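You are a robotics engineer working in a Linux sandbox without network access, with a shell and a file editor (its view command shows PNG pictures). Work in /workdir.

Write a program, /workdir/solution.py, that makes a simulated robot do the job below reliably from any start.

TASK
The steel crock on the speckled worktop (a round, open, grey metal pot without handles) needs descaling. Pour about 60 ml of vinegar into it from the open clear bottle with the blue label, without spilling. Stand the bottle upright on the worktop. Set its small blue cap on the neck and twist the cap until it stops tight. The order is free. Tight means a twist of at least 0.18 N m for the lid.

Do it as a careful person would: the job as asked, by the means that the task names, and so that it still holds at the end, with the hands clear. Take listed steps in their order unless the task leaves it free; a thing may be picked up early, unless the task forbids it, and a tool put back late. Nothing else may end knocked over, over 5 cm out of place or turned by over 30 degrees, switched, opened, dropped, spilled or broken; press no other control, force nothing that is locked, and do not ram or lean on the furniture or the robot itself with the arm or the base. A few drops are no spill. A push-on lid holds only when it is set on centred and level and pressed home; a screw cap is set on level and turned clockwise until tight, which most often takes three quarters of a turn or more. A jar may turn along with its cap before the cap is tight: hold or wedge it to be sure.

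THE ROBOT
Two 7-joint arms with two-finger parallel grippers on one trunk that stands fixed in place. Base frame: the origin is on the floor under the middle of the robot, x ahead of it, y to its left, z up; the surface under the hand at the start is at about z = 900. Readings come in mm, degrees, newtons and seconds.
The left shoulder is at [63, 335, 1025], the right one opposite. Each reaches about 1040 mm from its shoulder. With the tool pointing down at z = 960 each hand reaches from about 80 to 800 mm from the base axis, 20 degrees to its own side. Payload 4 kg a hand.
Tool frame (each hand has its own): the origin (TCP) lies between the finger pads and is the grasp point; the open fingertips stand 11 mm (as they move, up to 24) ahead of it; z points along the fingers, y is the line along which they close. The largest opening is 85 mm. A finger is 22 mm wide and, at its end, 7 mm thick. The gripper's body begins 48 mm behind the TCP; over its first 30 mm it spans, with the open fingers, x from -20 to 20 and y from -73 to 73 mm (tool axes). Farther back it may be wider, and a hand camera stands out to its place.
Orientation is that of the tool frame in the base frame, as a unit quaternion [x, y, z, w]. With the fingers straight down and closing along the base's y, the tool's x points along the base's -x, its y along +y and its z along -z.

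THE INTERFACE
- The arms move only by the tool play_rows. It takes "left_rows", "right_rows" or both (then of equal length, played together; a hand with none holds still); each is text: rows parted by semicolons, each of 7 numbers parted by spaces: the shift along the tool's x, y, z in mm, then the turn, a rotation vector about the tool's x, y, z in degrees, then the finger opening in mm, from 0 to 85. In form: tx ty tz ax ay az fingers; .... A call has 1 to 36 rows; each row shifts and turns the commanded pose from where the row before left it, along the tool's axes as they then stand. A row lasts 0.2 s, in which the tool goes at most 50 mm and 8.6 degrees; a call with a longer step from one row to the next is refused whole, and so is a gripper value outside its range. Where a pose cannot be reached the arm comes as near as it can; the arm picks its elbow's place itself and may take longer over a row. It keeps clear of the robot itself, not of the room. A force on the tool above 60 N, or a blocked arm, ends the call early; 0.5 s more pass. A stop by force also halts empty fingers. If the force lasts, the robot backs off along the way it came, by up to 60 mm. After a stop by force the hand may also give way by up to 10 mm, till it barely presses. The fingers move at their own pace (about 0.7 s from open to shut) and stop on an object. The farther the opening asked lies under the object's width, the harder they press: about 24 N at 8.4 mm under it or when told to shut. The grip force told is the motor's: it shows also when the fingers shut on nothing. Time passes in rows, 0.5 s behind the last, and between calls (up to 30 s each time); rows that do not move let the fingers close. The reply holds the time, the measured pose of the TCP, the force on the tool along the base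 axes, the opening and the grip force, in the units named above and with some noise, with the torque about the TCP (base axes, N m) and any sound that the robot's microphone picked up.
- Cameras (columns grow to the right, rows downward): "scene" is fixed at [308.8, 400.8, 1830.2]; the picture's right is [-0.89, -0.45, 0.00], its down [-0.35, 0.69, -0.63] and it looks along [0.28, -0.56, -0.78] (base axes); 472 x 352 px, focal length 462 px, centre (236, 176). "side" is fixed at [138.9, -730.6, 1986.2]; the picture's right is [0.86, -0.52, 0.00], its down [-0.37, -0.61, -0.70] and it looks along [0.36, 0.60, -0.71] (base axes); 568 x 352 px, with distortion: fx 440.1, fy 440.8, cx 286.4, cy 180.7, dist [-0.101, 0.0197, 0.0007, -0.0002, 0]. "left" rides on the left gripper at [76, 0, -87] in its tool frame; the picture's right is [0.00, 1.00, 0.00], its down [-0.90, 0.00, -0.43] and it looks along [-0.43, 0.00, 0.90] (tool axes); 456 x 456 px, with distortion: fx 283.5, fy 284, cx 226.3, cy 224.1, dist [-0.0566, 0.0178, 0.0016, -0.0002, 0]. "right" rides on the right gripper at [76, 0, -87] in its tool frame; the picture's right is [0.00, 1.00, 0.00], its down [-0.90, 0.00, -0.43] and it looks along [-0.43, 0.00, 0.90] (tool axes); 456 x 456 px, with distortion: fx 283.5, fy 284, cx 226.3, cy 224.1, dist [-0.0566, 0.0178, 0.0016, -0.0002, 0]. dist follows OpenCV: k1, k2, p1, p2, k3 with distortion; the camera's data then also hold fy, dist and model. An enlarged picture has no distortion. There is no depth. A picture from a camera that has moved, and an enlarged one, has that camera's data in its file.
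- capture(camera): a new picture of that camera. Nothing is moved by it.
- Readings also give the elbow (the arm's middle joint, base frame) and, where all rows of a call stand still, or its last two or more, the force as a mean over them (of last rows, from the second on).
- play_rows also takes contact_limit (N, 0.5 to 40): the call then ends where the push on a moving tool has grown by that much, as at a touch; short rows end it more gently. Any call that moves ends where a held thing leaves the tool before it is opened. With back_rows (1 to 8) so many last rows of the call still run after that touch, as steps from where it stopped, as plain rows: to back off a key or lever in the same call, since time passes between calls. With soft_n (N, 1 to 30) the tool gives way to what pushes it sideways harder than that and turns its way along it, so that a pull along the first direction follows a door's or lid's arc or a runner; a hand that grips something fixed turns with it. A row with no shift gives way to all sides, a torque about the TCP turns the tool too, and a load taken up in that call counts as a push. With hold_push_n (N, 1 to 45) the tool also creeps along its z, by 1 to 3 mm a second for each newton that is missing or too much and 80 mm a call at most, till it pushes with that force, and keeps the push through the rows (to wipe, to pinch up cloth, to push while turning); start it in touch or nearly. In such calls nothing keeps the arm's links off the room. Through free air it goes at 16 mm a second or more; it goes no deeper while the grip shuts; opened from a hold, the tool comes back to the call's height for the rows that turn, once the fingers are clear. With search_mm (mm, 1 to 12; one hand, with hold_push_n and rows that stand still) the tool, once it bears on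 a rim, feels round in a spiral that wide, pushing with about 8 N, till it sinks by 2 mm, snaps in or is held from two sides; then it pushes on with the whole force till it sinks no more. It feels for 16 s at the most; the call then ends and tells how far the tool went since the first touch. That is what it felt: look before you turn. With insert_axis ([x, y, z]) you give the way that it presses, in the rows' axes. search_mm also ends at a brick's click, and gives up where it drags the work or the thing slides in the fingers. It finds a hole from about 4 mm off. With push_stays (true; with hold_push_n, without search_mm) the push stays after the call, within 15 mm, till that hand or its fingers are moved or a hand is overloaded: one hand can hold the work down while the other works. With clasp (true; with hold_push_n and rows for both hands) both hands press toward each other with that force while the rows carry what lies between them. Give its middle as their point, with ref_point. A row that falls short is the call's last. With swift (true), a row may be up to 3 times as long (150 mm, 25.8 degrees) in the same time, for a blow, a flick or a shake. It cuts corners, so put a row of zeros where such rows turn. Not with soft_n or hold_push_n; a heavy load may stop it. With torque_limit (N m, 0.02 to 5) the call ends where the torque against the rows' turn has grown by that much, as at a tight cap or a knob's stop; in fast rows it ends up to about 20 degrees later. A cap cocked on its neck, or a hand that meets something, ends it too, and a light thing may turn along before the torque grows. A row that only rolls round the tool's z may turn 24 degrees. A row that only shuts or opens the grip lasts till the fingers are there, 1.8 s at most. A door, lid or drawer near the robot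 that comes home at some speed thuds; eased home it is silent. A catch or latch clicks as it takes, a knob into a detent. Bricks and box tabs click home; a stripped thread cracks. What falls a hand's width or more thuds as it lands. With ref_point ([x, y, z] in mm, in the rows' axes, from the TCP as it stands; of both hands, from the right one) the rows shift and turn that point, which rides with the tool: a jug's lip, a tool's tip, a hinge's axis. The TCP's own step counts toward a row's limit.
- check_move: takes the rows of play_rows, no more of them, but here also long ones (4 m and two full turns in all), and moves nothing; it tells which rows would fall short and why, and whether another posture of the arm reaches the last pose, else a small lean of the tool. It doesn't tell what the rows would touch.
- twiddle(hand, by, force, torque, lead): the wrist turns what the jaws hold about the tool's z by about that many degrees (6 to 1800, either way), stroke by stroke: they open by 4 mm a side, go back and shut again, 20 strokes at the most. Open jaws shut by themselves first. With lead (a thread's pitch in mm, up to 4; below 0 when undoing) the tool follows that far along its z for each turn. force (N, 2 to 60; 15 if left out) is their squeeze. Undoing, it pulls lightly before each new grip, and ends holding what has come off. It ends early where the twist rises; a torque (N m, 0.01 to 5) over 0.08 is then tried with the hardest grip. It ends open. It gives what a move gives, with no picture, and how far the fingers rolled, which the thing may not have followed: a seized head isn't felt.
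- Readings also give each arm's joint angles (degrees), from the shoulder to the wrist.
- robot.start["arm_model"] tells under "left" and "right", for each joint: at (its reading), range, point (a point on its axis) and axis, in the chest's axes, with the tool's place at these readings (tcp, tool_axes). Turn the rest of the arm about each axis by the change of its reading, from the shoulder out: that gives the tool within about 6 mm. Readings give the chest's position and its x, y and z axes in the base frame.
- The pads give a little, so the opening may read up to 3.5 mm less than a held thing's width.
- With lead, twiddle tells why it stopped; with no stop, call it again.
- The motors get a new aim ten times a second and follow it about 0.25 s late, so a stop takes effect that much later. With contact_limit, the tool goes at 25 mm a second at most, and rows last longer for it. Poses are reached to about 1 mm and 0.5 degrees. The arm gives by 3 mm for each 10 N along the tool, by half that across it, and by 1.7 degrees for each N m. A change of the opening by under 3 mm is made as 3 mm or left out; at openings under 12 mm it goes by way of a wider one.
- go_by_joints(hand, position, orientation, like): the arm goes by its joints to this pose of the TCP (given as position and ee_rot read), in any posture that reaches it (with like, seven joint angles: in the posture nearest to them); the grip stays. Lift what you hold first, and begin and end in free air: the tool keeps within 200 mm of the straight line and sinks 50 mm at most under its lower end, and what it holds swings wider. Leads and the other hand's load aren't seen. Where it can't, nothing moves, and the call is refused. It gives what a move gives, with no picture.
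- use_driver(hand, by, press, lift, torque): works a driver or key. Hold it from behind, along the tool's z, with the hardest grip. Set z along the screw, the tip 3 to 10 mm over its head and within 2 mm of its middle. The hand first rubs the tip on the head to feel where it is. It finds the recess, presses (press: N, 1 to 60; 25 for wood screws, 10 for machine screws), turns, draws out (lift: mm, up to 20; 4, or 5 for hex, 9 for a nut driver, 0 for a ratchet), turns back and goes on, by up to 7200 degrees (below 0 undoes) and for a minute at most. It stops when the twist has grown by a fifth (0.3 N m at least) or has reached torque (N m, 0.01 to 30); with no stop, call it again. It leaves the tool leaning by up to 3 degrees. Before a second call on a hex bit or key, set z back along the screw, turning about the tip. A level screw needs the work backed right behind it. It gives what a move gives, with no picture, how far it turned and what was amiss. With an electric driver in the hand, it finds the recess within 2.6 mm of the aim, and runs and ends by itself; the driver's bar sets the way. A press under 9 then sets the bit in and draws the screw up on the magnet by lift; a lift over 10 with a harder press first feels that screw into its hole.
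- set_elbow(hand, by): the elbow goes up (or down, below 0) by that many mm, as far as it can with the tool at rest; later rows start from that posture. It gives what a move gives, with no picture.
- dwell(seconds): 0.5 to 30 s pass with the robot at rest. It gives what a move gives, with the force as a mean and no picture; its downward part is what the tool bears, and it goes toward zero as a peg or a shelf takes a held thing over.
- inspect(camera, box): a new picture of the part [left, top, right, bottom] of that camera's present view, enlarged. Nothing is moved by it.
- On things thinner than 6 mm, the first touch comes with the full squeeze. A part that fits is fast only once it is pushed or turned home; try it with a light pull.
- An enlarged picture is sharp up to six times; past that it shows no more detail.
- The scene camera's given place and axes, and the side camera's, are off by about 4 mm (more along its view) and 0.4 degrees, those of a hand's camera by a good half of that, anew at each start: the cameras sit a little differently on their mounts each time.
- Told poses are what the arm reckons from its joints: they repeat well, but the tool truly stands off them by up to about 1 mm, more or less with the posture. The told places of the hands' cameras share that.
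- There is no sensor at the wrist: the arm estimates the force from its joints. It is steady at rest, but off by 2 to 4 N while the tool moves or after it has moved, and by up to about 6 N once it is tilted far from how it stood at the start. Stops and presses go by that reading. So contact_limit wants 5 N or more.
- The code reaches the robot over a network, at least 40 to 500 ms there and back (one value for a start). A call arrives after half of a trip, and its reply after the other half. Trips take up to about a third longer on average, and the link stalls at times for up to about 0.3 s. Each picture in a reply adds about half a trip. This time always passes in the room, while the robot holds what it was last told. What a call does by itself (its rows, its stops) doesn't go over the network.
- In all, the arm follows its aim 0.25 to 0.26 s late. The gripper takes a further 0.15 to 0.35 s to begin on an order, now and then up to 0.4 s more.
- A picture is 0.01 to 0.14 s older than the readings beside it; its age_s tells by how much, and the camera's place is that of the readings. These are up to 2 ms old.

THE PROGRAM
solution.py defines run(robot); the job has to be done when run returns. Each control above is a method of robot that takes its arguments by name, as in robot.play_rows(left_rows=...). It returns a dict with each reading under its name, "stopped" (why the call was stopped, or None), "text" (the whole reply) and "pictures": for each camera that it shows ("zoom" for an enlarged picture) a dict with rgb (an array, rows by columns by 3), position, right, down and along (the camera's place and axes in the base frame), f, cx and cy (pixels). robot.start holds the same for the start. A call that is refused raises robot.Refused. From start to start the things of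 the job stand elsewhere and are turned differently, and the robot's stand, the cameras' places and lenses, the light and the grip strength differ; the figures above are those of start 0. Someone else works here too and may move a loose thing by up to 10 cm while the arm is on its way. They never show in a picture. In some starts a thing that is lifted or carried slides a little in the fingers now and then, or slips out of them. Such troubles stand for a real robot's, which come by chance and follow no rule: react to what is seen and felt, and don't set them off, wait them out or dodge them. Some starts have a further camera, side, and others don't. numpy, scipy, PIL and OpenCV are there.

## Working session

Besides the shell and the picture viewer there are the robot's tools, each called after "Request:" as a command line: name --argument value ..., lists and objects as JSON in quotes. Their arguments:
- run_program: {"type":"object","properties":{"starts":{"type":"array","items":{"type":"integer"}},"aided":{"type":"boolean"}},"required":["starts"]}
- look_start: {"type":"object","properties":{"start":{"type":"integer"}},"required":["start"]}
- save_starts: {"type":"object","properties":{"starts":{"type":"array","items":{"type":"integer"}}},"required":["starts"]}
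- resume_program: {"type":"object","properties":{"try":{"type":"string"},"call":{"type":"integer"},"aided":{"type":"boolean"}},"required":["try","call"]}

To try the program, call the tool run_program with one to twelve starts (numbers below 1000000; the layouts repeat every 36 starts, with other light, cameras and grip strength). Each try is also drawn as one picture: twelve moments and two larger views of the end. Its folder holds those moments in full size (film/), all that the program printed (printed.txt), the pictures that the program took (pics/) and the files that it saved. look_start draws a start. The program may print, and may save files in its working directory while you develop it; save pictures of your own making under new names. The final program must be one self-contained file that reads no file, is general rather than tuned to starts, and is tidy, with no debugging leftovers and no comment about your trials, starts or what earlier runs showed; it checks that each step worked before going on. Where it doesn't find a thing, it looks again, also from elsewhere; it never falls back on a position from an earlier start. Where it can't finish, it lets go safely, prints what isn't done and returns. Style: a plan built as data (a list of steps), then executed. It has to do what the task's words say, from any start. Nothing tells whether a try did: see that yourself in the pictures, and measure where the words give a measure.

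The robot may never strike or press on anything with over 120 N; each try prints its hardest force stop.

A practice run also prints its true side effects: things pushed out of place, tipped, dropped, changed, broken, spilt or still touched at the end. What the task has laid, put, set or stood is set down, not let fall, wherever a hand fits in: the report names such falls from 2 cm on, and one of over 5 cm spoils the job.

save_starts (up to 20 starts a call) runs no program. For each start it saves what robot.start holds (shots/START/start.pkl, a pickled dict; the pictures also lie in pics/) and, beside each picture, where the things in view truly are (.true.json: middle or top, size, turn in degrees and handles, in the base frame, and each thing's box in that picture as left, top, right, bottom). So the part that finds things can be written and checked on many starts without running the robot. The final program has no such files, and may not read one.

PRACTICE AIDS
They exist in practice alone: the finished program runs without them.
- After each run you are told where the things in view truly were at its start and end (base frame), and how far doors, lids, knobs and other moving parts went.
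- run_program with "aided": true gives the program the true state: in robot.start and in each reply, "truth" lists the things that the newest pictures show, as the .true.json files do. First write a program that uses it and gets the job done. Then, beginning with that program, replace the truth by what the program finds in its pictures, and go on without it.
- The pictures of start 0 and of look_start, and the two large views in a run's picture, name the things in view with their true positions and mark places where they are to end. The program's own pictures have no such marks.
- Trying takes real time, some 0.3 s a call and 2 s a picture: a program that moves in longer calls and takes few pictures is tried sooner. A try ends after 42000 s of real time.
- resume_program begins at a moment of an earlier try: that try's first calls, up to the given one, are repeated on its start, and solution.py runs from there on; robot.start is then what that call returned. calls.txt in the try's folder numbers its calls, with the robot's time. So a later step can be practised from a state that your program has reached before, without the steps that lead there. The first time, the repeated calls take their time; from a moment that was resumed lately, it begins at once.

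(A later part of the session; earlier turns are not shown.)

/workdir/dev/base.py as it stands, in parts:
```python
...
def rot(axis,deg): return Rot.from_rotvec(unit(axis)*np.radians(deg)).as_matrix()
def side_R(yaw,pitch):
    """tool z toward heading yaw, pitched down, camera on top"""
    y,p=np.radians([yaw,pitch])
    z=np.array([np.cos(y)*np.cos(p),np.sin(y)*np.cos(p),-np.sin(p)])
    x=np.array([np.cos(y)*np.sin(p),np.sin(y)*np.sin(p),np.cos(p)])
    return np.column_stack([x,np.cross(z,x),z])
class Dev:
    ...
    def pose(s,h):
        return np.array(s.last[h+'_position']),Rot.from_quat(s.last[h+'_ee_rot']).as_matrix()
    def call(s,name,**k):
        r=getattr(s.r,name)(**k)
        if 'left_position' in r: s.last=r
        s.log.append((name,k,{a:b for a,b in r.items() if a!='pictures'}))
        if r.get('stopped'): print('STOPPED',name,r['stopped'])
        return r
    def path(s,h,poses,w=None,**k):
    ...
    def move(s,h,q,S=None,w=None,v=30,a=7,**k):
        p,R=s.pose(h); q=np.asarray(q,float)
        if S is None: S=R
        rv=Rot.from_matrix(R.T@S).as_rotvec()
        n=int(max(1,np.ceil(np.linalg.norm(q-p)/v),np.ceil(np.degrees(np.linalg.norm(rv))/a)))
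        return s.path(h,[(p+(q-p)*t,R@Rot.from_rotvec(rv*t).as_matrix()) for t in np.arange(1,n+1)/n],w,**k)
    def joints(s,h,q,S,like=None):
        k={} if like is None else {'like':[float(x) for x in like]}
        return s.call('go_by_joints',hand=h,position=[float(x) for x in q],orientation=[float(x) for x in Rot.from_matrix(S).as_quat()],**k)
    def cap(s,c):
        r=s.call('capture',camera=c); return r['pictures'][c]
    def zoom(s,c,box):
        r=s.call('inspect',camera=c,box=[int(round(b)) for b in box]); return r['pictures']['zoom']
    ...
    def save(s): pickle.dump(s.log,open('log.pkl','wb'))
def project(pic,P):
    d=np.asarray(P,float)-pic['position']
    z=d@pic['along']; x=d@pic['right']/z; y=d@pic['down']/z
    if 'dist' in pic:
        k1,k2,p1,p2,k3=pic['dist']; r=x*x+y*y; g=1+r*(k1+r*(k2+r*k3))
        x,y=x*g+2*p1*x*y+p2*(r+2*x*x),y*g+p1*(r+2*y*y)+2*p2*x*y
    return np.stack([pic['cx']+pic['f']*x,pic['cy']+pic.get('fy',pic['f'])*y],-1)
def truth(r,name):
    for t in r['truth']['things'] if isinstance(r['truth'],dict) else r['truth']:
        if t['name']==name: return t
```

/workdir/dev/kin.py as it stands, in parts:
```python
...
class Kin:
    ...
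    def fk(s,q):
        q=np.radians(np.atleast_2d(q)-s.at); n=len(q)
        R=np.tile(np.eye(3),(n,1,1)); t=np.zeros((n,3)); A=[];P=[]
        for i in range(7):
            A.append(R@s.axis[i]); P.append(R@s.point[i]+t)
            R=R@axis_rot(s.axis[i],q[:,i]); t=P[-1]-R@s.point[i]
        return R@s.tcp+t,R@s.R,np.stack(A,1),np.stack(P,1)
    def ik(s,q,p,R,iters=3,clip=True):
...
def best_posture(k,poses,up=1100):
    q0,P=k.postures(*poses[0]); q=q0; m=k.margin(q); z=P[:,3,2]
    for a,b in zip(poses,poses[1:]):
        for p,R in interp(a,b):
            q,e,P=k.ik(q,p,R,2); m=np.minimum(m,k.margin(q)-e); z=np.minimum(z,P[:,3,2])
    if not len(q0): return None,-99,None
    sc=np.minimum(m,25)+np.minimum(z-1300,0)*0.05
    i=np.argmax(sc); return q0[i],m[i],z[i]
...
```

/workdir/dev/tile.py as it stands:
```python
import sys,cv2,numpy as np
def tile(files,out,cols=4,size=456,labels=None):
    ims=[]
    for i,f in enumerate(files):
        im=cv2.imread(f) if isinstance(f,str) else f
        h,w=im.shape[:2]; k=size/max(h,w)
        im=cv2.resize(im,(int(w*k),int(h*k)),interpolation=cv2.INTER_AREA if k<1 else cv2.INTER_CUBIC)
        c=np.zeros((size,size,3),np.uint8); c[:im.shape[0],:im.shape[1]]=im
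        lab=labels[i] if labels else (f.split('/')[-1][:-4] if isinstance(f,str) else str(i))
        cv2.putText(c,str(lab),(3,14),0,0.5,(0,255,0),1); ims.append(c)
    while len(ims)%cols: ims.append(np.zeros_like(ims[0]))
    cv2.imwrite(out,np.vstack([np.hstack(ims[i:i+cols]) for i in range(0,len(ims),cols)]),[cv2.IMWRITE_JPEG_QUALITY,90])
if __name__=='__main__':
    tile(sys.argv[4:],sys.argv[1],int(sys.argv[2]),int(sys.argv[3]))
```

View /workdir/v/a.jpg

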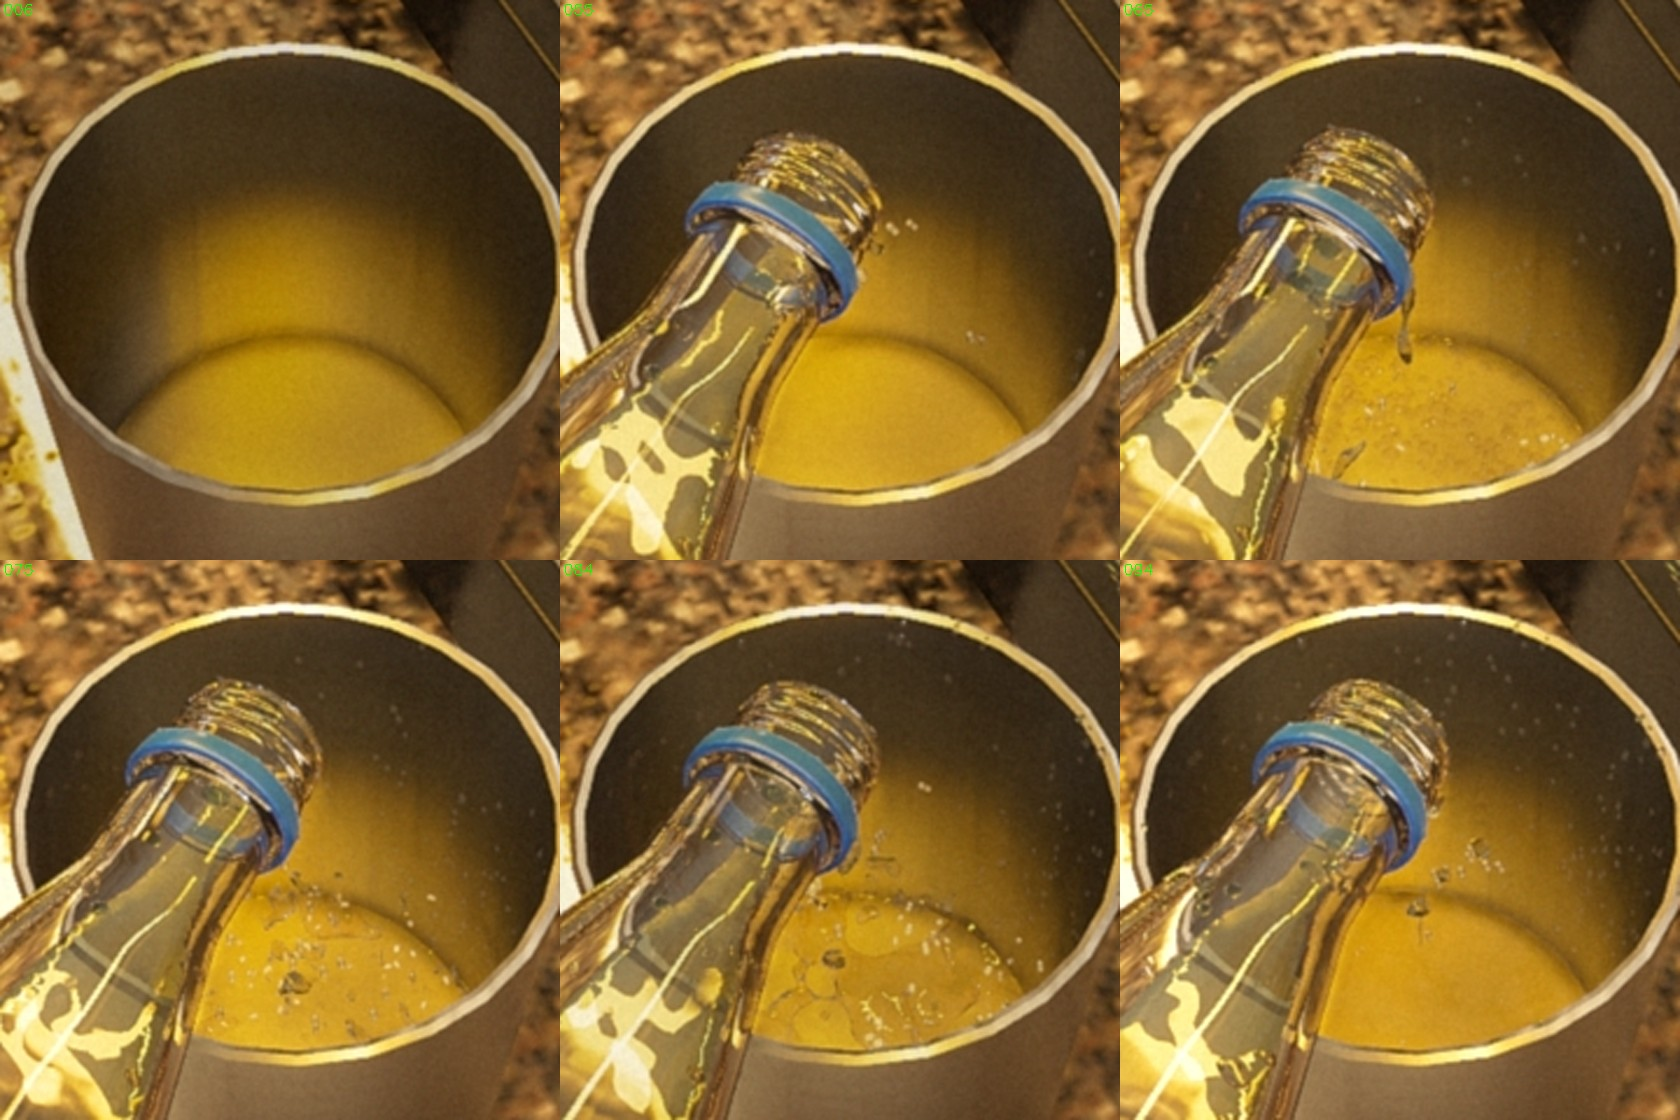

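View /workdir/v/b.jpg

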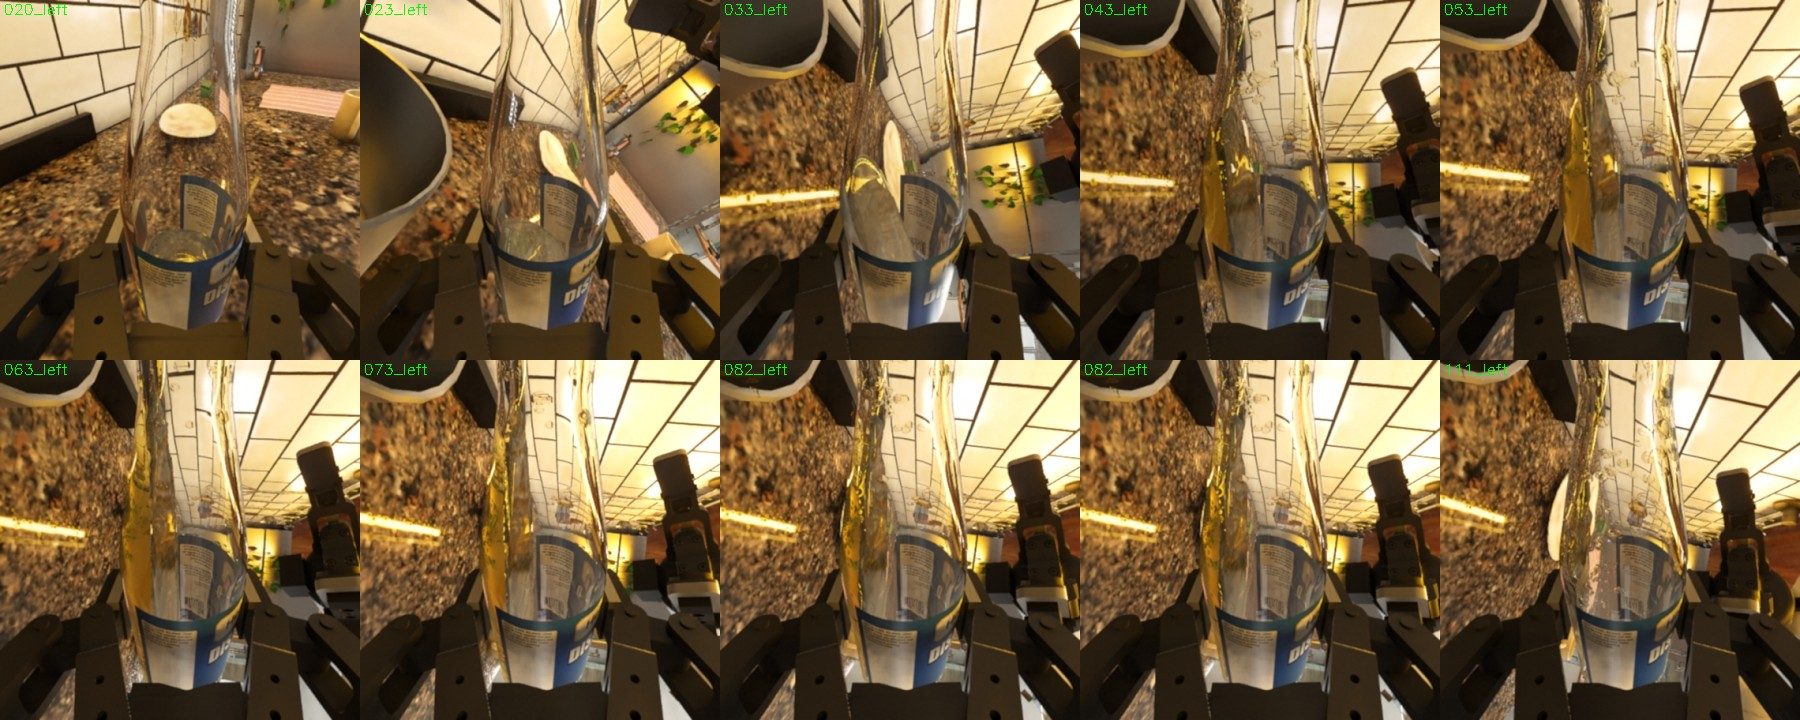

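```bash
cd /workdir
cat > dev/e3.py <<'E'
def run(robot):
    d=Dev(robot); kl=Kin(robot.start,'left')
    B=np.array(truth(robot.start,'condiment bottle')['centre'])*[1,1,0]+[0,0,900]
    S=side_R(-60,10); g=B+[0,0,60]
    pre=g-S[:,2]*100
    def F(tag,s=1.5):
        r=d.call('dwell',seconds=s); print('%-10s'%tag,r['t'],r['left_mean force'],r['left_position'],r['left_width'],r['left_moment']); return r['left_mean force'][2]
    def rows(t,h='left'): return d.call('play_rows',**{h+'_rows':t})
    q,m,_=best_posture(kl,[(pre+[0,0,150],S),(pre,S),(g,S),(g+[0,0,100],S)])
    d.move('right',[330,-400,1280])
    d.joints('left',pre+[0,0,150],S,q)
    F('start');F('rest',10);F('rest',10);F('rest',10)
    for i in range(2): rows('0 0 0 0 0 0 85'); F('still')
    rows('0 0 0 0 0 0 40'); F('fing'); rows('0 0 0 0 0 0 85'); F('fing')
    for i in range(2): rows('0 10 0 0 0 0 85','right'); F('other')
    for a in (2,2,2,-2,-2,-2): rows('0 0 0 0 0 %f 85'%a); F('roll')
    for a in (.3,.3,.3): rows('0 0 0 0 0 %f 85'%a); F('roll.3')
    rows(';'.join(['0 0 0 0 0 0.05 85']*36)); F('slowroll')
    d.move('left',pre,S)
    for i in range(4):
        d.move('left',g,S,v=15,w=85 if i==0 else 62); F('open')
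        rows('0 0 0 0 0 0 0'); d.w['left']=0; F('shut')
        d.move('left',d.pose('left')[0]+[0,0,4],v=2); F('up'); a=F('up')
        print(truth(d.call('capture',camera='left'),'condiment bottle')) if i==0 else 0
        rows('0 0 0 0 0 0 62'); F('rel'); b=F('rel'); print('W',b-a)
    d.save()
E
cat dev/base.py dev/kin.py dev/e3.py > solution.py
```

```text
(no output)
```

Request:
run_program --starts '[25]' --aided true

```text
start 25: the program ran to its end; ended at 183 s after 80 calls; force stops 0; side effects: none; picture: runs/009_start25/film.png
truly, at the start (base frame, mm): condiment bottle middle [608.0, -126.0, 993.0], turned -87.0 degrees; steel crock middle [807.0, -13.0, 962.0], turned -152.0 degrees; right kitchen unit worktop top [630.0, -518.0, 900.0], turned -90.0 degrees; lid middle [630.0, 20.0, 909.0], turned -90.0 degrees
truly, at the end (base frame, mm): condiment bottle middle [608.0, -126.0, 993.0], turned -86.0 degrees; steel crock middle [807.0, -13.0, 962.0], turned -152.0 degrees; right kitchen unit worktop top [630.0, -518.0, 900.0], turned -90.0 degrees; lid middle [630.0, 20.0, 909.0], turned -90.0 degrees; dishwasher program dial middle [333.0, -105.0, 777.0], turned to 0.0 degrees (shut 0.0, open 240.0); plate middle [790.0, -500.0, 911.0], turned -90.0 degrees; mug middle [473.0, -592.0, 944.0], turned 79.0 degrees
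truly, parts that move: dishwasher program dial turns from 0 (shut) to 240 (open) degrees: 0 at the start, 0 to 0 on the way, 0 at the end
.2 [0.07, 0.21, -0.06]
roll.3     91.0 [-2.56, 3.8, 0.9] [558.6, -40.5, 1127.3] 85.2 [0.02, 0.15, -0.12]
roll.3     94.1 [-2.56, 3.82, 0.9] [558.6, -40.5, 1127.3] 85.2 [0.02, 0.14, -0.12]
slowroll   104.2 [-1.16, 2.36, 0.01] [558.7, -40.1, 1127.3] 85.2 [0.04, 0.08, -0.13]
open       110.2 [-1.08, 3.22, 0.72] [606.8, -126.0, 961.2] 85.2 [0.03, 0.2, -0.13]
shut       114.4 [-0.35, 2.49, 0.06] [607.6, -126.2, 960.7] 51.9 [0.01, 0.22, -0.14]
up         117.7 [-1.39, 3.06, -3.66] [607.8, -126.1, 963.6] 51.9 [0.12, 0.08, -0.03]
up         119.9 [-1.4, 3.08, -3.67] [607.7, -126.1, 963.6] 51.9 [0.11, 0.08, -0.03]
{'name': 'condiment bottle', 'centre': [608.0, -127.0, 996.0], 'size': [53.0, 53.0, 186.0], 'yaw': -87.0, 'tilt': 0, 'foot_top_z': [903.0, 1089.0]}
rel        124.1 [-0.92, 1.72, 1.19] [607.9, -126.1, 963.6] 62.4 [0.12, 0.15, -0.09]
rel        126.3 [-0.89, 1.72, 1.18] [607.8, -126.2, 963.6] 62.4 [0.12, 0.14, -0.08]
W 4.85
open       129.4 [-1.57, 2.1, 1.69] [607.6, -126.1, 961.2] 62.4 [0.18, 0.24, 0.01]
shut       133.4 [-1.73, 2.12, 1.83] [607.5, -126.0, 961.2] 51.9 [0.24, 0.23, 0.02]
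up         136.6 [-1.89, 2.68, -3.42] [607.6, -126.3, 964.2] 51.9 [0.07, 0.16, -0.03]
up         138.9 [-1.88, 2.66, -3.44] [607.6, -126.3, 964.3] 51.9 [0.06, 0.16, -0.03]
rel        142.9 [-1.96, 2.52, 0.88] [607.7, -126.3, 964.2] 62.4 [0.04, 0.22, -0.03]
rel        145.1 [-1.97, 2.52, 0.87] [607.7, -126.3, 964.2] 62.4 [0.03, 0.22, -0.01]
W 4.31
open       148.2 [-1.47, 2.81, 0.73] [608.1, -126.0, 960.7] 62.4 [0.07, 0.25, -0.12]
shut       152.2 [-1.83, 2.87, 1.0] [607.9, -126.1, 960.8] 51.9 [0.0, 0.21, -0.07]
up         155.4 [-2.1, 2.89, -3.44] [608.1, -126.0, 964.0] 51.9 [0.05, 0.18, -0.08]
up         157.7 [-2.1, 2.91, -3.43] [608.1, -126.1, 964.0] 51.9 [0.05, 0.18, -0.08]
rel        161.7 [-1.77, 3.51, 0.4] [608.2, -126.0, 964.1] 62.4 [0.05, 0.16, -0.12]
rel        163.9 [-1.75, 3.52, 0.38] [608.2, -126.0, 964.1] 62.4 [0.04, 0.16, -0.12]
W 3.81
open       167.0 [-1.44, 3.23, 0.97] [607.8, -125.9, 960.9] 62.4 [0.12, 0.19, -0.05]
shut       171.1 [-1.88, 2.39, 0.32] [607.8, -125.9, 960.7] 51.9 [-0.05, 0.12, -0.05]
up         174.3 [-1.13, 2.48, -4.03] [607.8, -125.8, 963.9] 51.9 [0.06, 0.12, -0.07]
up         176.5 [-1.13, 2.48, -4.03] [607.8, -125.8, 963.9] 51.9 [0.06, 0.12, -0.07]
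rel        180.5 [-0.72, 2.93, 1.58] [607.9, -125.8, 964.0] 62.4 [0.16, 0.29, -0.22]
rel        182.7 [-0.73, 2.94, 1.6] [607.9, -125.8, 964.0] 62.4 [0.16, 0.29, -0.22]
W 5.630000000000001
```

```bash
cd /workdir; head -22 runs/009_start25/printed.txt
```

```text
start      14.4 [-0.73, 2.34, 0.12] [558.7, -41.1, 1127.3] 85.2 [0.06, 0.21, -0.14]
rest       25.1 [-0.75, 2.36, 0.14] [558.7, -41.1, 1127.3] 85.2 [0.07, 0.2, -0.15]
rest       35.8 [-0.76, 2.38, 0.13] [558.7, -41.1, 1127.3] 85.2 [0.05, 0.2, -0.13]
rest       46.5 [-0.74, 2.36, 0.11] [558.7, -41.1, 1127.3] 85.2 [0.05, 0.19, -0.14]
still      49.5 [-0.75, 2.39, 0.09] [558.7, -41.0, 1127.3] 85.2 [0.06, 0.2, -0.15]
still      52.6 [-0.74, 2.37, 0.11] [558.7, -41.1, 1127.3] 85.2 [0.06, 0.2, -0.15]
fing       56.5 [-0.75, 2.38, 0.13] [558.7, -41.0, 1127.3] 39.6 [0.06, 0.21, -0.15]
fing       60.2 [-0.78, 2.37, 0.15] [558.7, -41.0, 1127.3] 85.2 [0.07, 0.21, -0.14]
other      63.3 [-0.74, 2.28, 0.06] [558.7, -41.0, 1127.3] 85.2 [0.06, 0.24, -0.11]
other      66.4 [-0.76, 2.25, 0.04] [558.7, -41.1, 1127.3] 85.2 [0.04, 0.23, -0.11]
roll       69.5 [-0.68, 3.17, 0.24] [559.0, -40.8, 1127.2] 85.2 [-0.02, 0.2, -0.21]
roll       72.6 [-3.25, 2.37, 0.85] [558.8, -40.7, 1127.6] 85.2 [0.11, 0.13, 0.16]
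roll       75.6 [-2.47, 2.71, 0.4] [558.6, -40.8, 1126.9] 85.2 [-0.09, 0.08, -0.04]
roll       78.7 [-2.55, 2.37, 1.05] [558.4, -40.7, 1127.3] 85.2 [0.1, 0.22, -0.04]
roll       81.8 [-1.69, 2.86, 0.06] [558.7, -40.2, 1127.6] 85.2 [-0.01, 0.09, -0.11]
roll       84.9 [-2.55, 3.69, 1.21] [558.7, -40.5, 1127.2] 85.2 [0.08, 0.21, -0.06]
roll.3     88.0 [-2.55, 3.69, 1.21] [558.7, -40.5, 1127.2] 85.2 [0.07, 0.21, -0.06]
roll.3     91.0 [-2.56, 3.8, 0.9] [558.6, -40.5, 1127.3] 85.2 [0.02, 0.15, -0.12]
roll.3     94.1 [-2.56, 3.82, 0.9] [558.6, -40.5, 1127.3] 85.2 [0.02, 0.14, -0.12]
slowroll   104.2 [-1.16, 2.36, 0.01] [558.7, -40.1, 1127.3] 85.2 [0.04, 0.08, -0.13]
open       110.2 [-1.08, 3.22, 0.72] [606.8, -126.0, 961.2] 85.2 [0.03, 0.2, -0.13]
shut       114.4 [-0.35, 2.49, 0.06] [607.6, -126.2, 960.7] 51.9 [0.01, 0.22, -0.14]
```

```bash
cd /workdir
cat > dev/e4.py <<'E'
def run(robot):
    d=Dev(robot); kl=Kin(robot.start,'left'); kr=Kin(robot.start,'right')
    B=np.array(truth(d.call('capture',camera='right'),'condiment bottle')['centre'])*[1,1,0]+[0,0,900]
    S=side_R(-60,5); bt=np.array([np.cos(np.radians(5)),0,-np.sin(np.radians(5))])
    g=B+[0,0,65]; pre=g-S[:,2]*100
    q,m,_=best_posture(kl,[(pre+[0,0,150],S),(pre,S),(g,S),(g+[0,0,100],S)])
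    d.move('right',[330,-450,1280])
    d.joints('left',pre+[0,0,150],S,q)
    d.move('left',pre)
    for i in range(4):
        B=np.array(truth(d.call('capture',camera='left'),'condiment bottle')['centre'])*[1,1,0]+[0,0,900]; g=B+[0,0,65]
        d.move('left',g-S[:,2]*70,S,v=15,w=85)
        d.move('left',g,S,v=15,w=85)
        d.move('left',g,w=0)
        if i==0:
            d.call('dwell',seconds=3)
            for k in range(2): d.zoom('left',[128,160,328,360])
        r=d.move('left',g+[0,0,50],v=10)
        b=truth(d.call('capture',camera='left'),'condiment bottle'); print(b['centre'][2]-d.pose('left')[0][2],b['tilt'],r['left_width'])
        if not r['stopped'] and r['left_width']>50: break
        d.move('left',d.pose('left')[0],w=85)
    p=g+[0,0,80]
    for phi in(60,75,-75):
        d.move('left',p,S@rot([0,0,1],-phi),a=3); d.call('dwell',seconds=3); d.zoom('left',[68,40,388,360])
    d.move('left',p,S@rot([0,0,1],-70),a=4)
    d.move('left',p+[0,0,30],S@rot([0,0,1],-135),a=3); r=d.call('dwell',seconds=15)
    d.cap('left')
    d.save()
E
cat dev/base.py dev/kin.py dev/e4.py > solution.py
```

```text
(no output)
```

Request:
run_program --starts '[25,61,97,133,169,205]' --aided true

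```text
start 25: the program ran to its end; ended at 117 s after 49 calls; force stops 0; side effects: vinegar tipped; spilled 66 ml or g; vinegar is still touched; something was spilt; picture: runs/010_start25/film.png
truly, at the start (base frame, mm): condiment bottle middle [608.0, -126.0, 993.0], turned -87.0 degrees; steel crock middle [807.0, -13.0, 962.0], turned -152.0 degrees; right kitchen unit worktop top [630.0, -518.0, 900.0], turned -90.0 degrees; lid middle [630.0, 20.0, 909.0], turned -90.0 degrees
truly, at the end (base frame, mm): condiment bottle middle [620.0, -111.0, 1058.0], turned -46.0 degrees; steel crock middle [807.0, -13.0, 962.0], turned -152.0 degrees; right kitchen unit worktop top [630.0, -518.0, 900.0], turned -90.0 degrees; lid middle [630.0, 20.0, 909.0], turned -90.0 degrees; dishwasher program dial middle [333.0, -105.0, 777.0], turned to 0.0 degrees (shut 0.0, open 240.0); mug middle [473.0, -592.0, 944.0], turned 79.0 degrees
truly, parts that move: dishwasher program dial turns from 0 (shut) to 240 (open) degrees: 0 at the start, 0 to 0 on the way, 0 at the end
-23.399999999999977 0 44.4
-22.200000000000045 0 44.7
-23.5 0 43.5
27.600000000000023 0 50.7

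start 61: the program ran to its end; ended at 87 s after 28 calls; force stops 0; side effects: vinegar tipped; spilled 66 ml or g; vinegar is still touched; something was spilt; picture: runs/010_start61/film.png
truly, at the start (base frame, mm): condiment bottle middle [608.0, -126.0, 993.0], turned -87.0 degrees; steel crock middle [807.0, -13.0, 962.0], turned -152.0 degrees; right kitchen unit worktop top [630.0, -518.0, 900.0], turned -90.0 degrees; lid middle [630.0, 20.0, 909.0], turned -90.0 degrees
truly, at the end (base frame, mm): condiment bottle middle [622.0, -114.0, 1056.0], turned -38.0 degrees; steel crock middle [807.0, -13.0, 962.0], turned -152.0 degrees; right kitchen unit worktop top [630.0, -518.0, 900.0], turned -90.0 degrees; lid middle [630.0, 20.0, 909.0], turned -90.0 degrees; dishwasher program dial middle [333.0, -105.0, 777.0], turned to 0.0 degrees (shut 0.0, open 240.0); mug middle [473.0, -592.0, 944.0], turned 79.0 degrees; plate middle [790.0, -500.0, 911.0], turned -90.0 degrees
truly, parts that move: dishwasher program dial turns from 0 (shut) to 240 (open) degrees: 0 at the start, 0 to 0 on the way, 0 at the end
26.899999999999977 0 52.0

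start 97: the program ran to its end; ended at 87 s after 28 calls; force stops 0; side effects: vinegar tipped; spilled 66 ml or g; vinegar is still touched; something was spilt; picture: runs/010_start97/film.png
truly, at the start (base frame, mm): condiment bottle middle [608.0, -126.0, 993.0], turned -87.0 degrees; steel crock middle [807.0, -13.0, 962.0], turned -152.0 degrees; right kitchen unit worktop top [630.0, -518.0, 900.0], turned -90.0 degrees; lid middle [630.0, 20.0, 909.0], turned -90.0 degrees
truly, at the end (base frame, mm): condiment bottle middle [604.0, -129.0, 1081.0], turned -44.0 degrees; steel crock middle [807.0, -13.0, 962.0], turned -152.0 degrees; right kitchen unit worktop top [630.0, -518.0, 900.0], turned -90.0 degrees; lid middle [630.0, 20.0, 909.0], turned -90.0 degrees; dishwasher program dial middle [333.0, -105.0, 777.0], turned to 0.0 degrees (shut 0.0, open 240.0); mug middle [473.0, -592.0, 944.0], turned 79.0 degrees; plate middle [790.0, -500.0, 911.0], turned -90.0 degrees
truly, parts that move: dishwasher program dial turns from 0 (shut) to 240 (open) degrees: 0 at the start, 0 to 0 on the way, 0 at the end
-1.6000000000000227 0 51.6

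start 133: the program ran to its end; ended at 89 s after 28 calls; force stops 0; side effects: vinegar tipped; spilled 66 ml or g; vinegar is still touched; something was spilt; picture: runs/010_start133/film.png
truly, at the start (base frame, mm): condiment bottle middle [608.0, -126.0, 993.0], turned -87.0 degrees; steel crock middle [807.0, -13.0, 962.0], turned -152.0 degrees; right kitchen unit worktop top [630.0, -518.0, 900.0], turned -90.0 degrees; lid middle [630.0, 20.0, 909.0], turned -90.0 degrees
truly, at the end (base frame, mm): condiment bottle middle [623.0, -112.0, 1056.0], turned -40.0 degrees; steel crock middle [807.0, -13.0, 962.0], turned -152.0 degrees; right kitchen unit worktop top [630.0, -518.0, 900.0], turned -90.0 degrees; lid middle [630.0, 20.0, 909.0], turned -90.0 degrees; dishwasher program dial middle [333.0, -105.0, 777.0], turned to 0.0 degrees (shut 0.0, open 240.0); mug middle [473.0, -592.0, 944.0], turned 79.0 degrees; plate middle [790.0, -500.0, 911.0], turned -90.0 degrees
truly, parts that move: dishwasher program dial turns from 0 (shut) to 240 (open) degrees: 0 at the start, 0 to 0 on the way, 0 at the end
27.899999999999977 0 52.0

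start 169: the program ran to its end; ended at 83 s after 28 calls; force stops 0; side effects: vinegar tipped; spilled 66 ml or g; vinegar is still touched; something was spilt; picture: runs/010_start169/film.png
truly, at the start (base frame, mm): condiment bottle middle [608.0, -126.0, 993.0], turned -87.0 degrees; steel crock middle [807.0, -13.0, 962.0], turned -152.0 degrees; right kitchen unit worktop top [630.0, -518.0, 900.0], turned -90.0 degrees; lid middle [630.0, 20.0, 909.0], turned -90.0 degrees
truly, at the end (base frame, mm): condiment bottle middle [622.0, -113.0, 1057.0], turned -38.0 degrees; steel crock middle [807.0, -13.0, 962.0], turned -152.0 degrees; right kitchen unit worktop top [630.0, -518.0, 900.0], turned -90.0 degrees; lid middle [630.0, 20.0, 909.0], turned -90.0 degrees; dishwasher program dial middle [333.0, -105.0, 777.0], turned to 0.0 degrees (shut 0.0, open 240.0); mug middle [473.0, -592.0, 944.0], turned 79.0 degrees; plate middle [790.0, -500.0, 911.0], turned -90.0 degrees
truly, parts that move: dishwasher program dial turns from 0 (shut) to 240 (open) degrees: 0 at the start, 0 to 0 on the way, 0 at the end
26.600000000000023 0 52.2

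start 205: the program ran to its end; ended at 87 s after 28 calls; force stops 0; side effects: vinegar tipped; spilled 66 ml or g; vinegar is still touched; something was spilt; picture: runs/010_start205/film.png
truly, at the start (base frame, mm): condiment bottle middle [608.0, -126.0, 993.0], turned -87.0 degrees; steel crock middle [807.0, -13.0, 962.0], turned -152.0 degrees; right kitchen unit worktop top [630.0, -518.0, 900.0], turned -90.0 degrees; lid middle [630.0, 20.0, 909.0], turned -90.0 degrees
truly, at the end (base frame, mm): condiment bottle middle [624.0, -113.0, 1055.0], turned -38.0 degrees; steel crock middle [807.0, -13.0, 962.0], turned -152.0 degrees; right kitchen unit worktop top [630.0, -518.0, 900.0], turned -90.0 degrees; lid middle [630.0, 20.0, 909.0], turned -90.0 degrees; dishwasher program dial middle [333.0, -105.0, 777.0], turned to 0.0 degrees (shut 0.0, open 240.0); mug middle [473.0, -592.0, 944.0], turned 79.0 degrees; plate middle [790.0, -500.0, 911.0], turned -90.0 degrees
truly, parts that move: dishwasher program dial turns from 0 (shut) to 240 (open) degrees: 0 at the start, 0 to 0 on the way, 0 at the end
28.399999999999977 0 52.0
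```

```bash
cd /workdir; python3 - <<'E'
import pickle
for s in (25,61,97,133,169,205):
    L=pickle.load(open(f'runs/010_start{s}/log.pkl','rb'))
    print(s,[(round(r['left_position'][2]),r['left_width'],r['left_grasp_force'],r['left_ft_force'][2]) for n,k,r in L if n=='play_rows' and r['left_width']<60])
E
python3 - <<'E'
import sys; sys.path.insert(0,'/workdir/dev')
from tile import tile
import glob,cv2,numpy as np
ims=[]
for s in(61,133):
    f=sorted(glob.glob(f'/workdir/runs/010_start{s}/pics/*zoom.png'))
    a,b=[cv2.GaussianBlur(cv2.imread(x).astype(np.float32),(0,0),1.2) for x in f[:2]]
    ims+=[f[0],np.clip(np.abs(a-b)*8,0,255).astype(np.uint8),f[2],f[3]]
tile(ims,'/workdir/v/a.jpg',4,456)
E
```

```text
25 [(966, 51.9, 31.8, 1.2), (1016, 44.4, 31.7, 4.3), (966, 51.6, 32.1, 0.9), (1015, 44.7, 31.1, 1.1), (965, 51.6, 31.7, -0.4), (1016, 43.5, 31.4, 4.3), (965, 50.7, 31.3, 0.6), (1015, 50.7, 31.6, -3.6), (1044, 50.7, 31.2, -3.8), (1045, 50.7, 31.6, -3.6), (1045, 50.4, 30.3, -3.8), (1044, 50.4, 30.1, -3.5), (1045, 50.4, 29.5, -4.0), (1045, 50.4, 30.2, -2.7), (1074, 50.4, 30.1, -3.1)]
61 [(966, 52.0, 26.5, -1.5), (1015, 52.0, 26.8, -6.4), (1044, 52.0, 26.7, -7.3), (1045, 52.0, 26.6, -6.1), (1045, 52.0, 27.2, -5.9), (1045, 52.0, 26.1, -5.2), (1045, 52.0, 27.3, -7.7), (1045, 52.0, 26.7, -6.3), (1074, 52.0, 26.8, -6.7)]
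97 [(965, 51.9, 25.8, -1.3), (1016, 51.6, 25.3, -4.8), (1044, 51.3, 24.5, -5.1), (1045, 51.3, 24.8, -4.6), (1046, 51.3, 24.2, -5.6), (1045, 51.3, 24.5, -4.7), (1045, 50.1, 21.2, -4.9), (1045, 50.1, 21.3, -4.9), (1074, 50.1, 20.9, -3.9)]
133 [(965, 52.0, 40.4, 4.6), (1015, 52.0, 40.7, -0.5), (1045, 52.0, 40.1, -1.5), (1045, 52.0, 40.8, -0.8), (1045, 52.0, 40.4, -1.5), (1045, 52.0, 40.5, -1.5), (1044, 52.0, 40.9, -0.8), (1045, 52.0, 40.6, -0.6), (1075, 51.5, 39.4, -0.6)]
169 [(966, 52.2, 20.2, 0.2), (1014, 52.2, 20.6, -4.4), (1045, 52.2, 21.1, -3.8), (1045, 52.2, 20.6, -2.8), (1045, 52.2, 20.7, -2.9), (1045, 52.2, 20.7, -3.9), (1045, 52.2, 20.5, -3.3), (1046, 52.2, 20.5, -3.6), (1075, 52.2, 20.6, -3.5)]
205 [(965, 52.0, 29.9, 0.9), (1016, 52.0, 30.0, -4.4), (1044, 52.0, 30.2, -3.9), (1044, 52.0, 29.9, -6.2), (1044, 52.0, 29.7, -2.9), (1045, 52.0, 30.3, -3.7), (1044, 52.0, 29.5, -4.2), (1045, 52.0, 29.0, -3.9), (1074, 52.0, 29.4, -4.3)]
```

View /workdir/v/a.jpg

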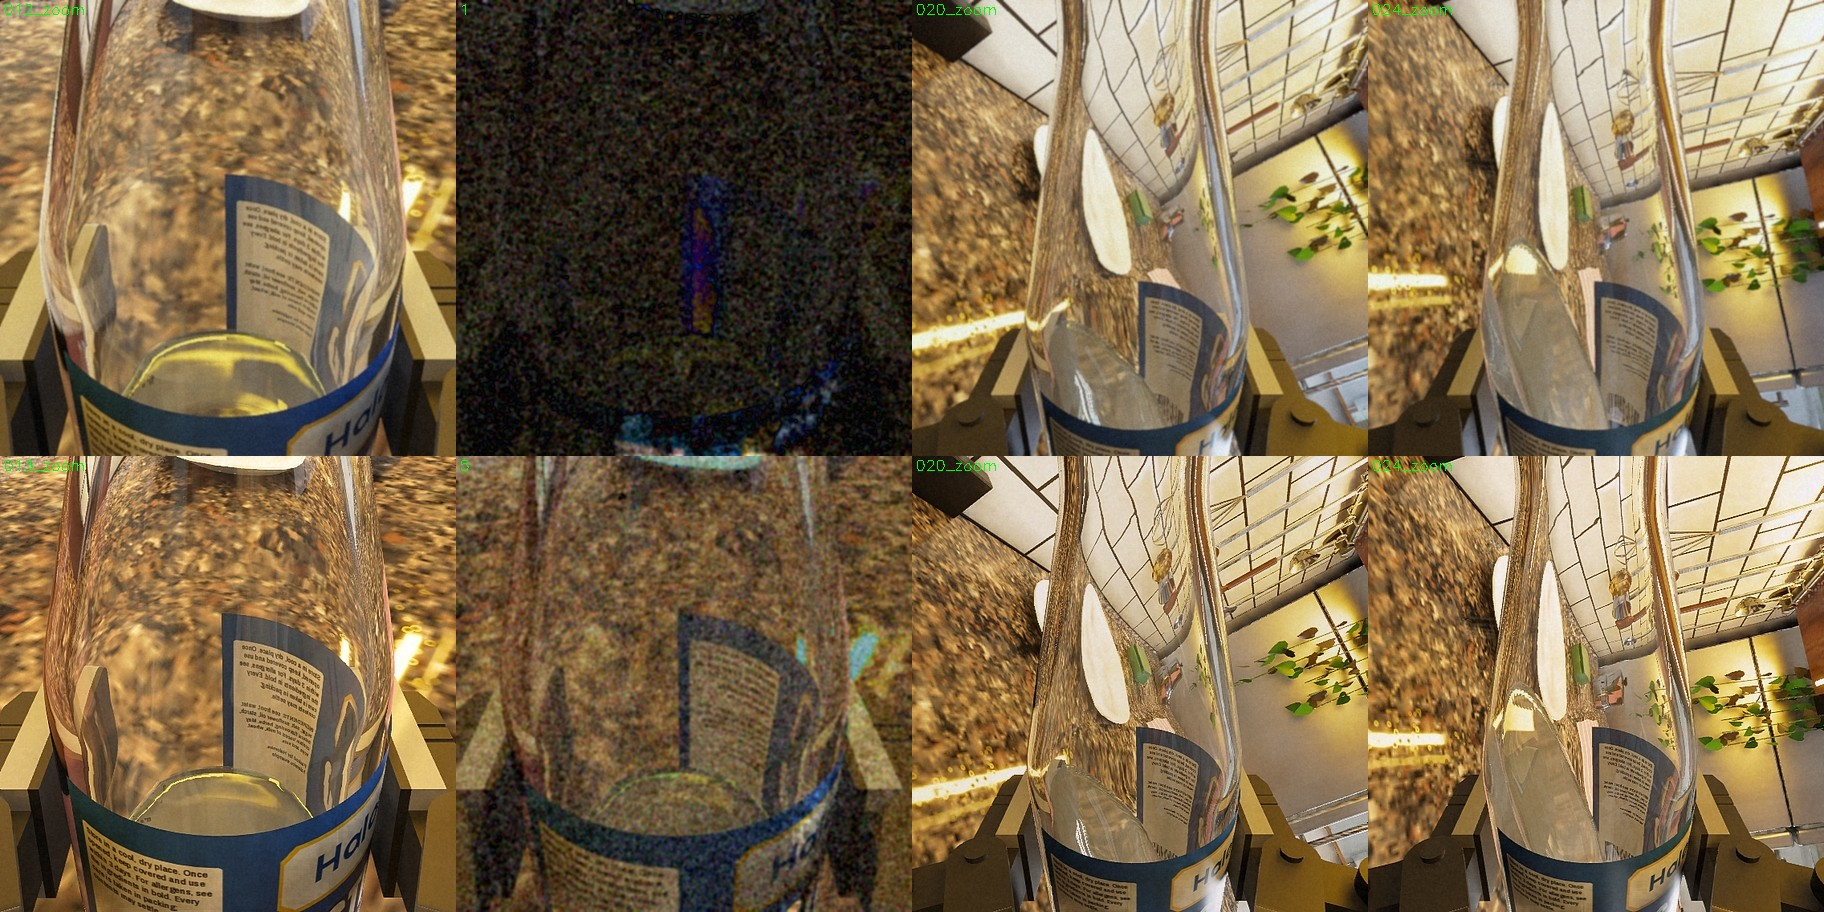

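```bash
cd /workdir
cat > dev/t2.py <<'E'
exec(open('dev/base.py').read()); exec(open('dev/kin.py').read())
np.set_printoptions(precision=1,suppress=True,linewidth=200)
st=pickle.load(open('shots/25/start.pkl','rb'))
for run in('008_start25','010_start61'):
  L=pickle.load(open(f'runs/{run}/log.pkl','rb')); last=st
  for n,a,r in L:
    if 'left_position' not in r: continue
    for h in('left','right'):
        if n=='play_rows' and h+'_rows' in a:
            k=Kin(st,h); q=np.array([last[h+'_joint angles']]); p,R,_,_=k.fk(q); p=p[0];R=R[0]
            for row in a[h+'_rows'].split(';'):
                v=np.array(row.split(),float); p=p+R@v[:3]; R=R@Rot.from_rotvec(v[3:6],degrees=True).as_matrix(); q,e,P=k.ik(q,p,R,2)
            dq=np.array(r[h+'_joint angles'])-last[h+'_joint angles']
            if np.abs(dq).max()>8: print(h,'moved',dq,'err',q[0]-r[h+'_joint angles'])
    last=r
E
python3 dev/t2.py
python3 - <<'E'
import pickle,cv2,sys
sys.path.insert(0,'dev')
from tile import tile
a=[]
for s,c in((5,'side'),(15,'scene'),(14,'scene'),(13,'scene')):
    a.append(pickle.load(open(f'shots/{s}/start.pkl','rb'))['pictures'][c]['rgb'][...,::-1].copy())
exec(open('dev/base.py').read())
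import json,glob
ims=[]
for s,c in((5,'side'),(15,'scene'),(14,'scene'),(12,'side')):
    pic=pickle.load(open(f'shots/{s}/start.pkl','rb'))['pictures'][c]
    W=[t for f in glob.glob(f'shots/{s}/pics/*.true.json') for t in json.load(open(f))['things'] if 'worktop' in t['name']][0]['top']
    im=cv2.resize(pic['rgb'][...,::-1],None,fx=2,fy=2,interpolation=cv2.INTER_CUBIC)
    def line(a,b,col):
        P=np.linspace(a,b,60)+[W[0],W[1],0]; P=P[(P-pic['position'])@pic['along']>100]
        u=project(pic,P)*2; u=u[(np.abs(u)<2500).all(1)]
        for x in u: cv2.circle(im,tuple(int(v) for v in x),2,col,-1)
    line([0,0,1450],[0,1500,1450],(0,255,0)); line([298,0,900],[298,1500,900],(255,0,0)); line([-298,0,900],[-298,1500,900],(255,0,0)); line([-298,768,900],[298,768,900],(255,0,255))
    line([230,1040,900],[230,1040,1250],(0,0,255)); line([40,1040,1250],[230,1040,1250],(0,0,255));line([298,0,1450],[298,1500,1450],(0,255,255))
    ims.append(im[:704,:880])
cv2.imwrite('v/a.jpg',np.vstack([np.hstack(ims[:2]),np.hstack(ims[2:])]))
E
```

```text
right moved [-72.3  16.  -55.6 -22.1  10.    9.1  22.5] err [ 28.5   3.1  59.5  -9.6 -18.3  -0.7  -0.4]
right moved [ 21.8   1.6  -1.4  11.6   1.6 -23.6  -0.1] err [ 0.2 -0.1  0.7  0.4 -0.9  0.3  0.7]
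left moved [  2.4  20.9   3.    6.5 -12.2 -17.6  24.9] err [-0.3 -0.1 -0.5 -0.2  0.2  0.4 -0.1]
left moved [  8.    6.2  -1.5 -15.1  -6.2   9.1  -3.2] err [-0.3  0.1 -0.3 -0.  -0.1 -0.   0.5]
left moved [-16.8   5.9 -12.2 -18.6  23.   11.2 -59.6] err [-0.3 -0.1 -0.4  0.2  0.1  0.4 -0.2]
left moved [ -2.2   0.   -8.1   2.   -3.2   5.6 -24.2] err [ 0.5  0.   0.7  0.1 -1.  -0.7  1. ]
left moved [-1.4 -0.5 -3.7 -0.8 -0.5  2.8 -9.8] err [ 0.  -0.1  0.1 -0.2  1.4  0.3 -1.5]
right moved [ 36.5 -10.8  53.8  -6.8  12.3   9.1  22.8] err [-33.9   7.7  -0.4   4.4  -8.1  -6.5  -0.7]
left moved [  3.1  22.3   3.6   3.9  -6.6 -17.   22.2] err [-0.3 -0.1 -0.4  0.1 -0.   0.3  0.1]
left moved [  5.5   3.4  -0.6 -11.3  -3.    6.8  -3.3] err [-0.2  0.  -0.6  0.2 -0.4  0.2  0.7]
left moved [-12.4   1.1 -19.9  -0.6  -2.3  10.6 -48.9] err [-0.2 -0.3 -0.1 -0.2  0.4  0.8 -0.6]
left moved [ -3.7   1.9  -5.9  -0.6  -0.2   3.6 -11.6] err [ 0.4 -0.3  0.5  0.2 -0.4 -0.4  0.2]
left moved [ 21.3  -7.4  33.5   0.9   3.8 -14.4  83. ] err [ 0.1 -0.1  0.   0.1 -0.3  0.   0.6]
left moved [ 8.6 -0.1 12.7  0.2 -0.2 -5.4 37.6] err [-0.3 -0.2 -0.5  0.1  0.1  0.5  0.1]
left moved [ -27.5    6.   -42.2   -0.9   -3.    17.8 -114.5] err [ 0.1  0.   0.3 -0.   0.2 -0.3 -0.4]
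left moved [-12.    8.  -24.3  -1.3 -12.2  13.  -40.6] err [-0.2 -0.1  0.1  0.   0.6  0.2 -0.8]
```

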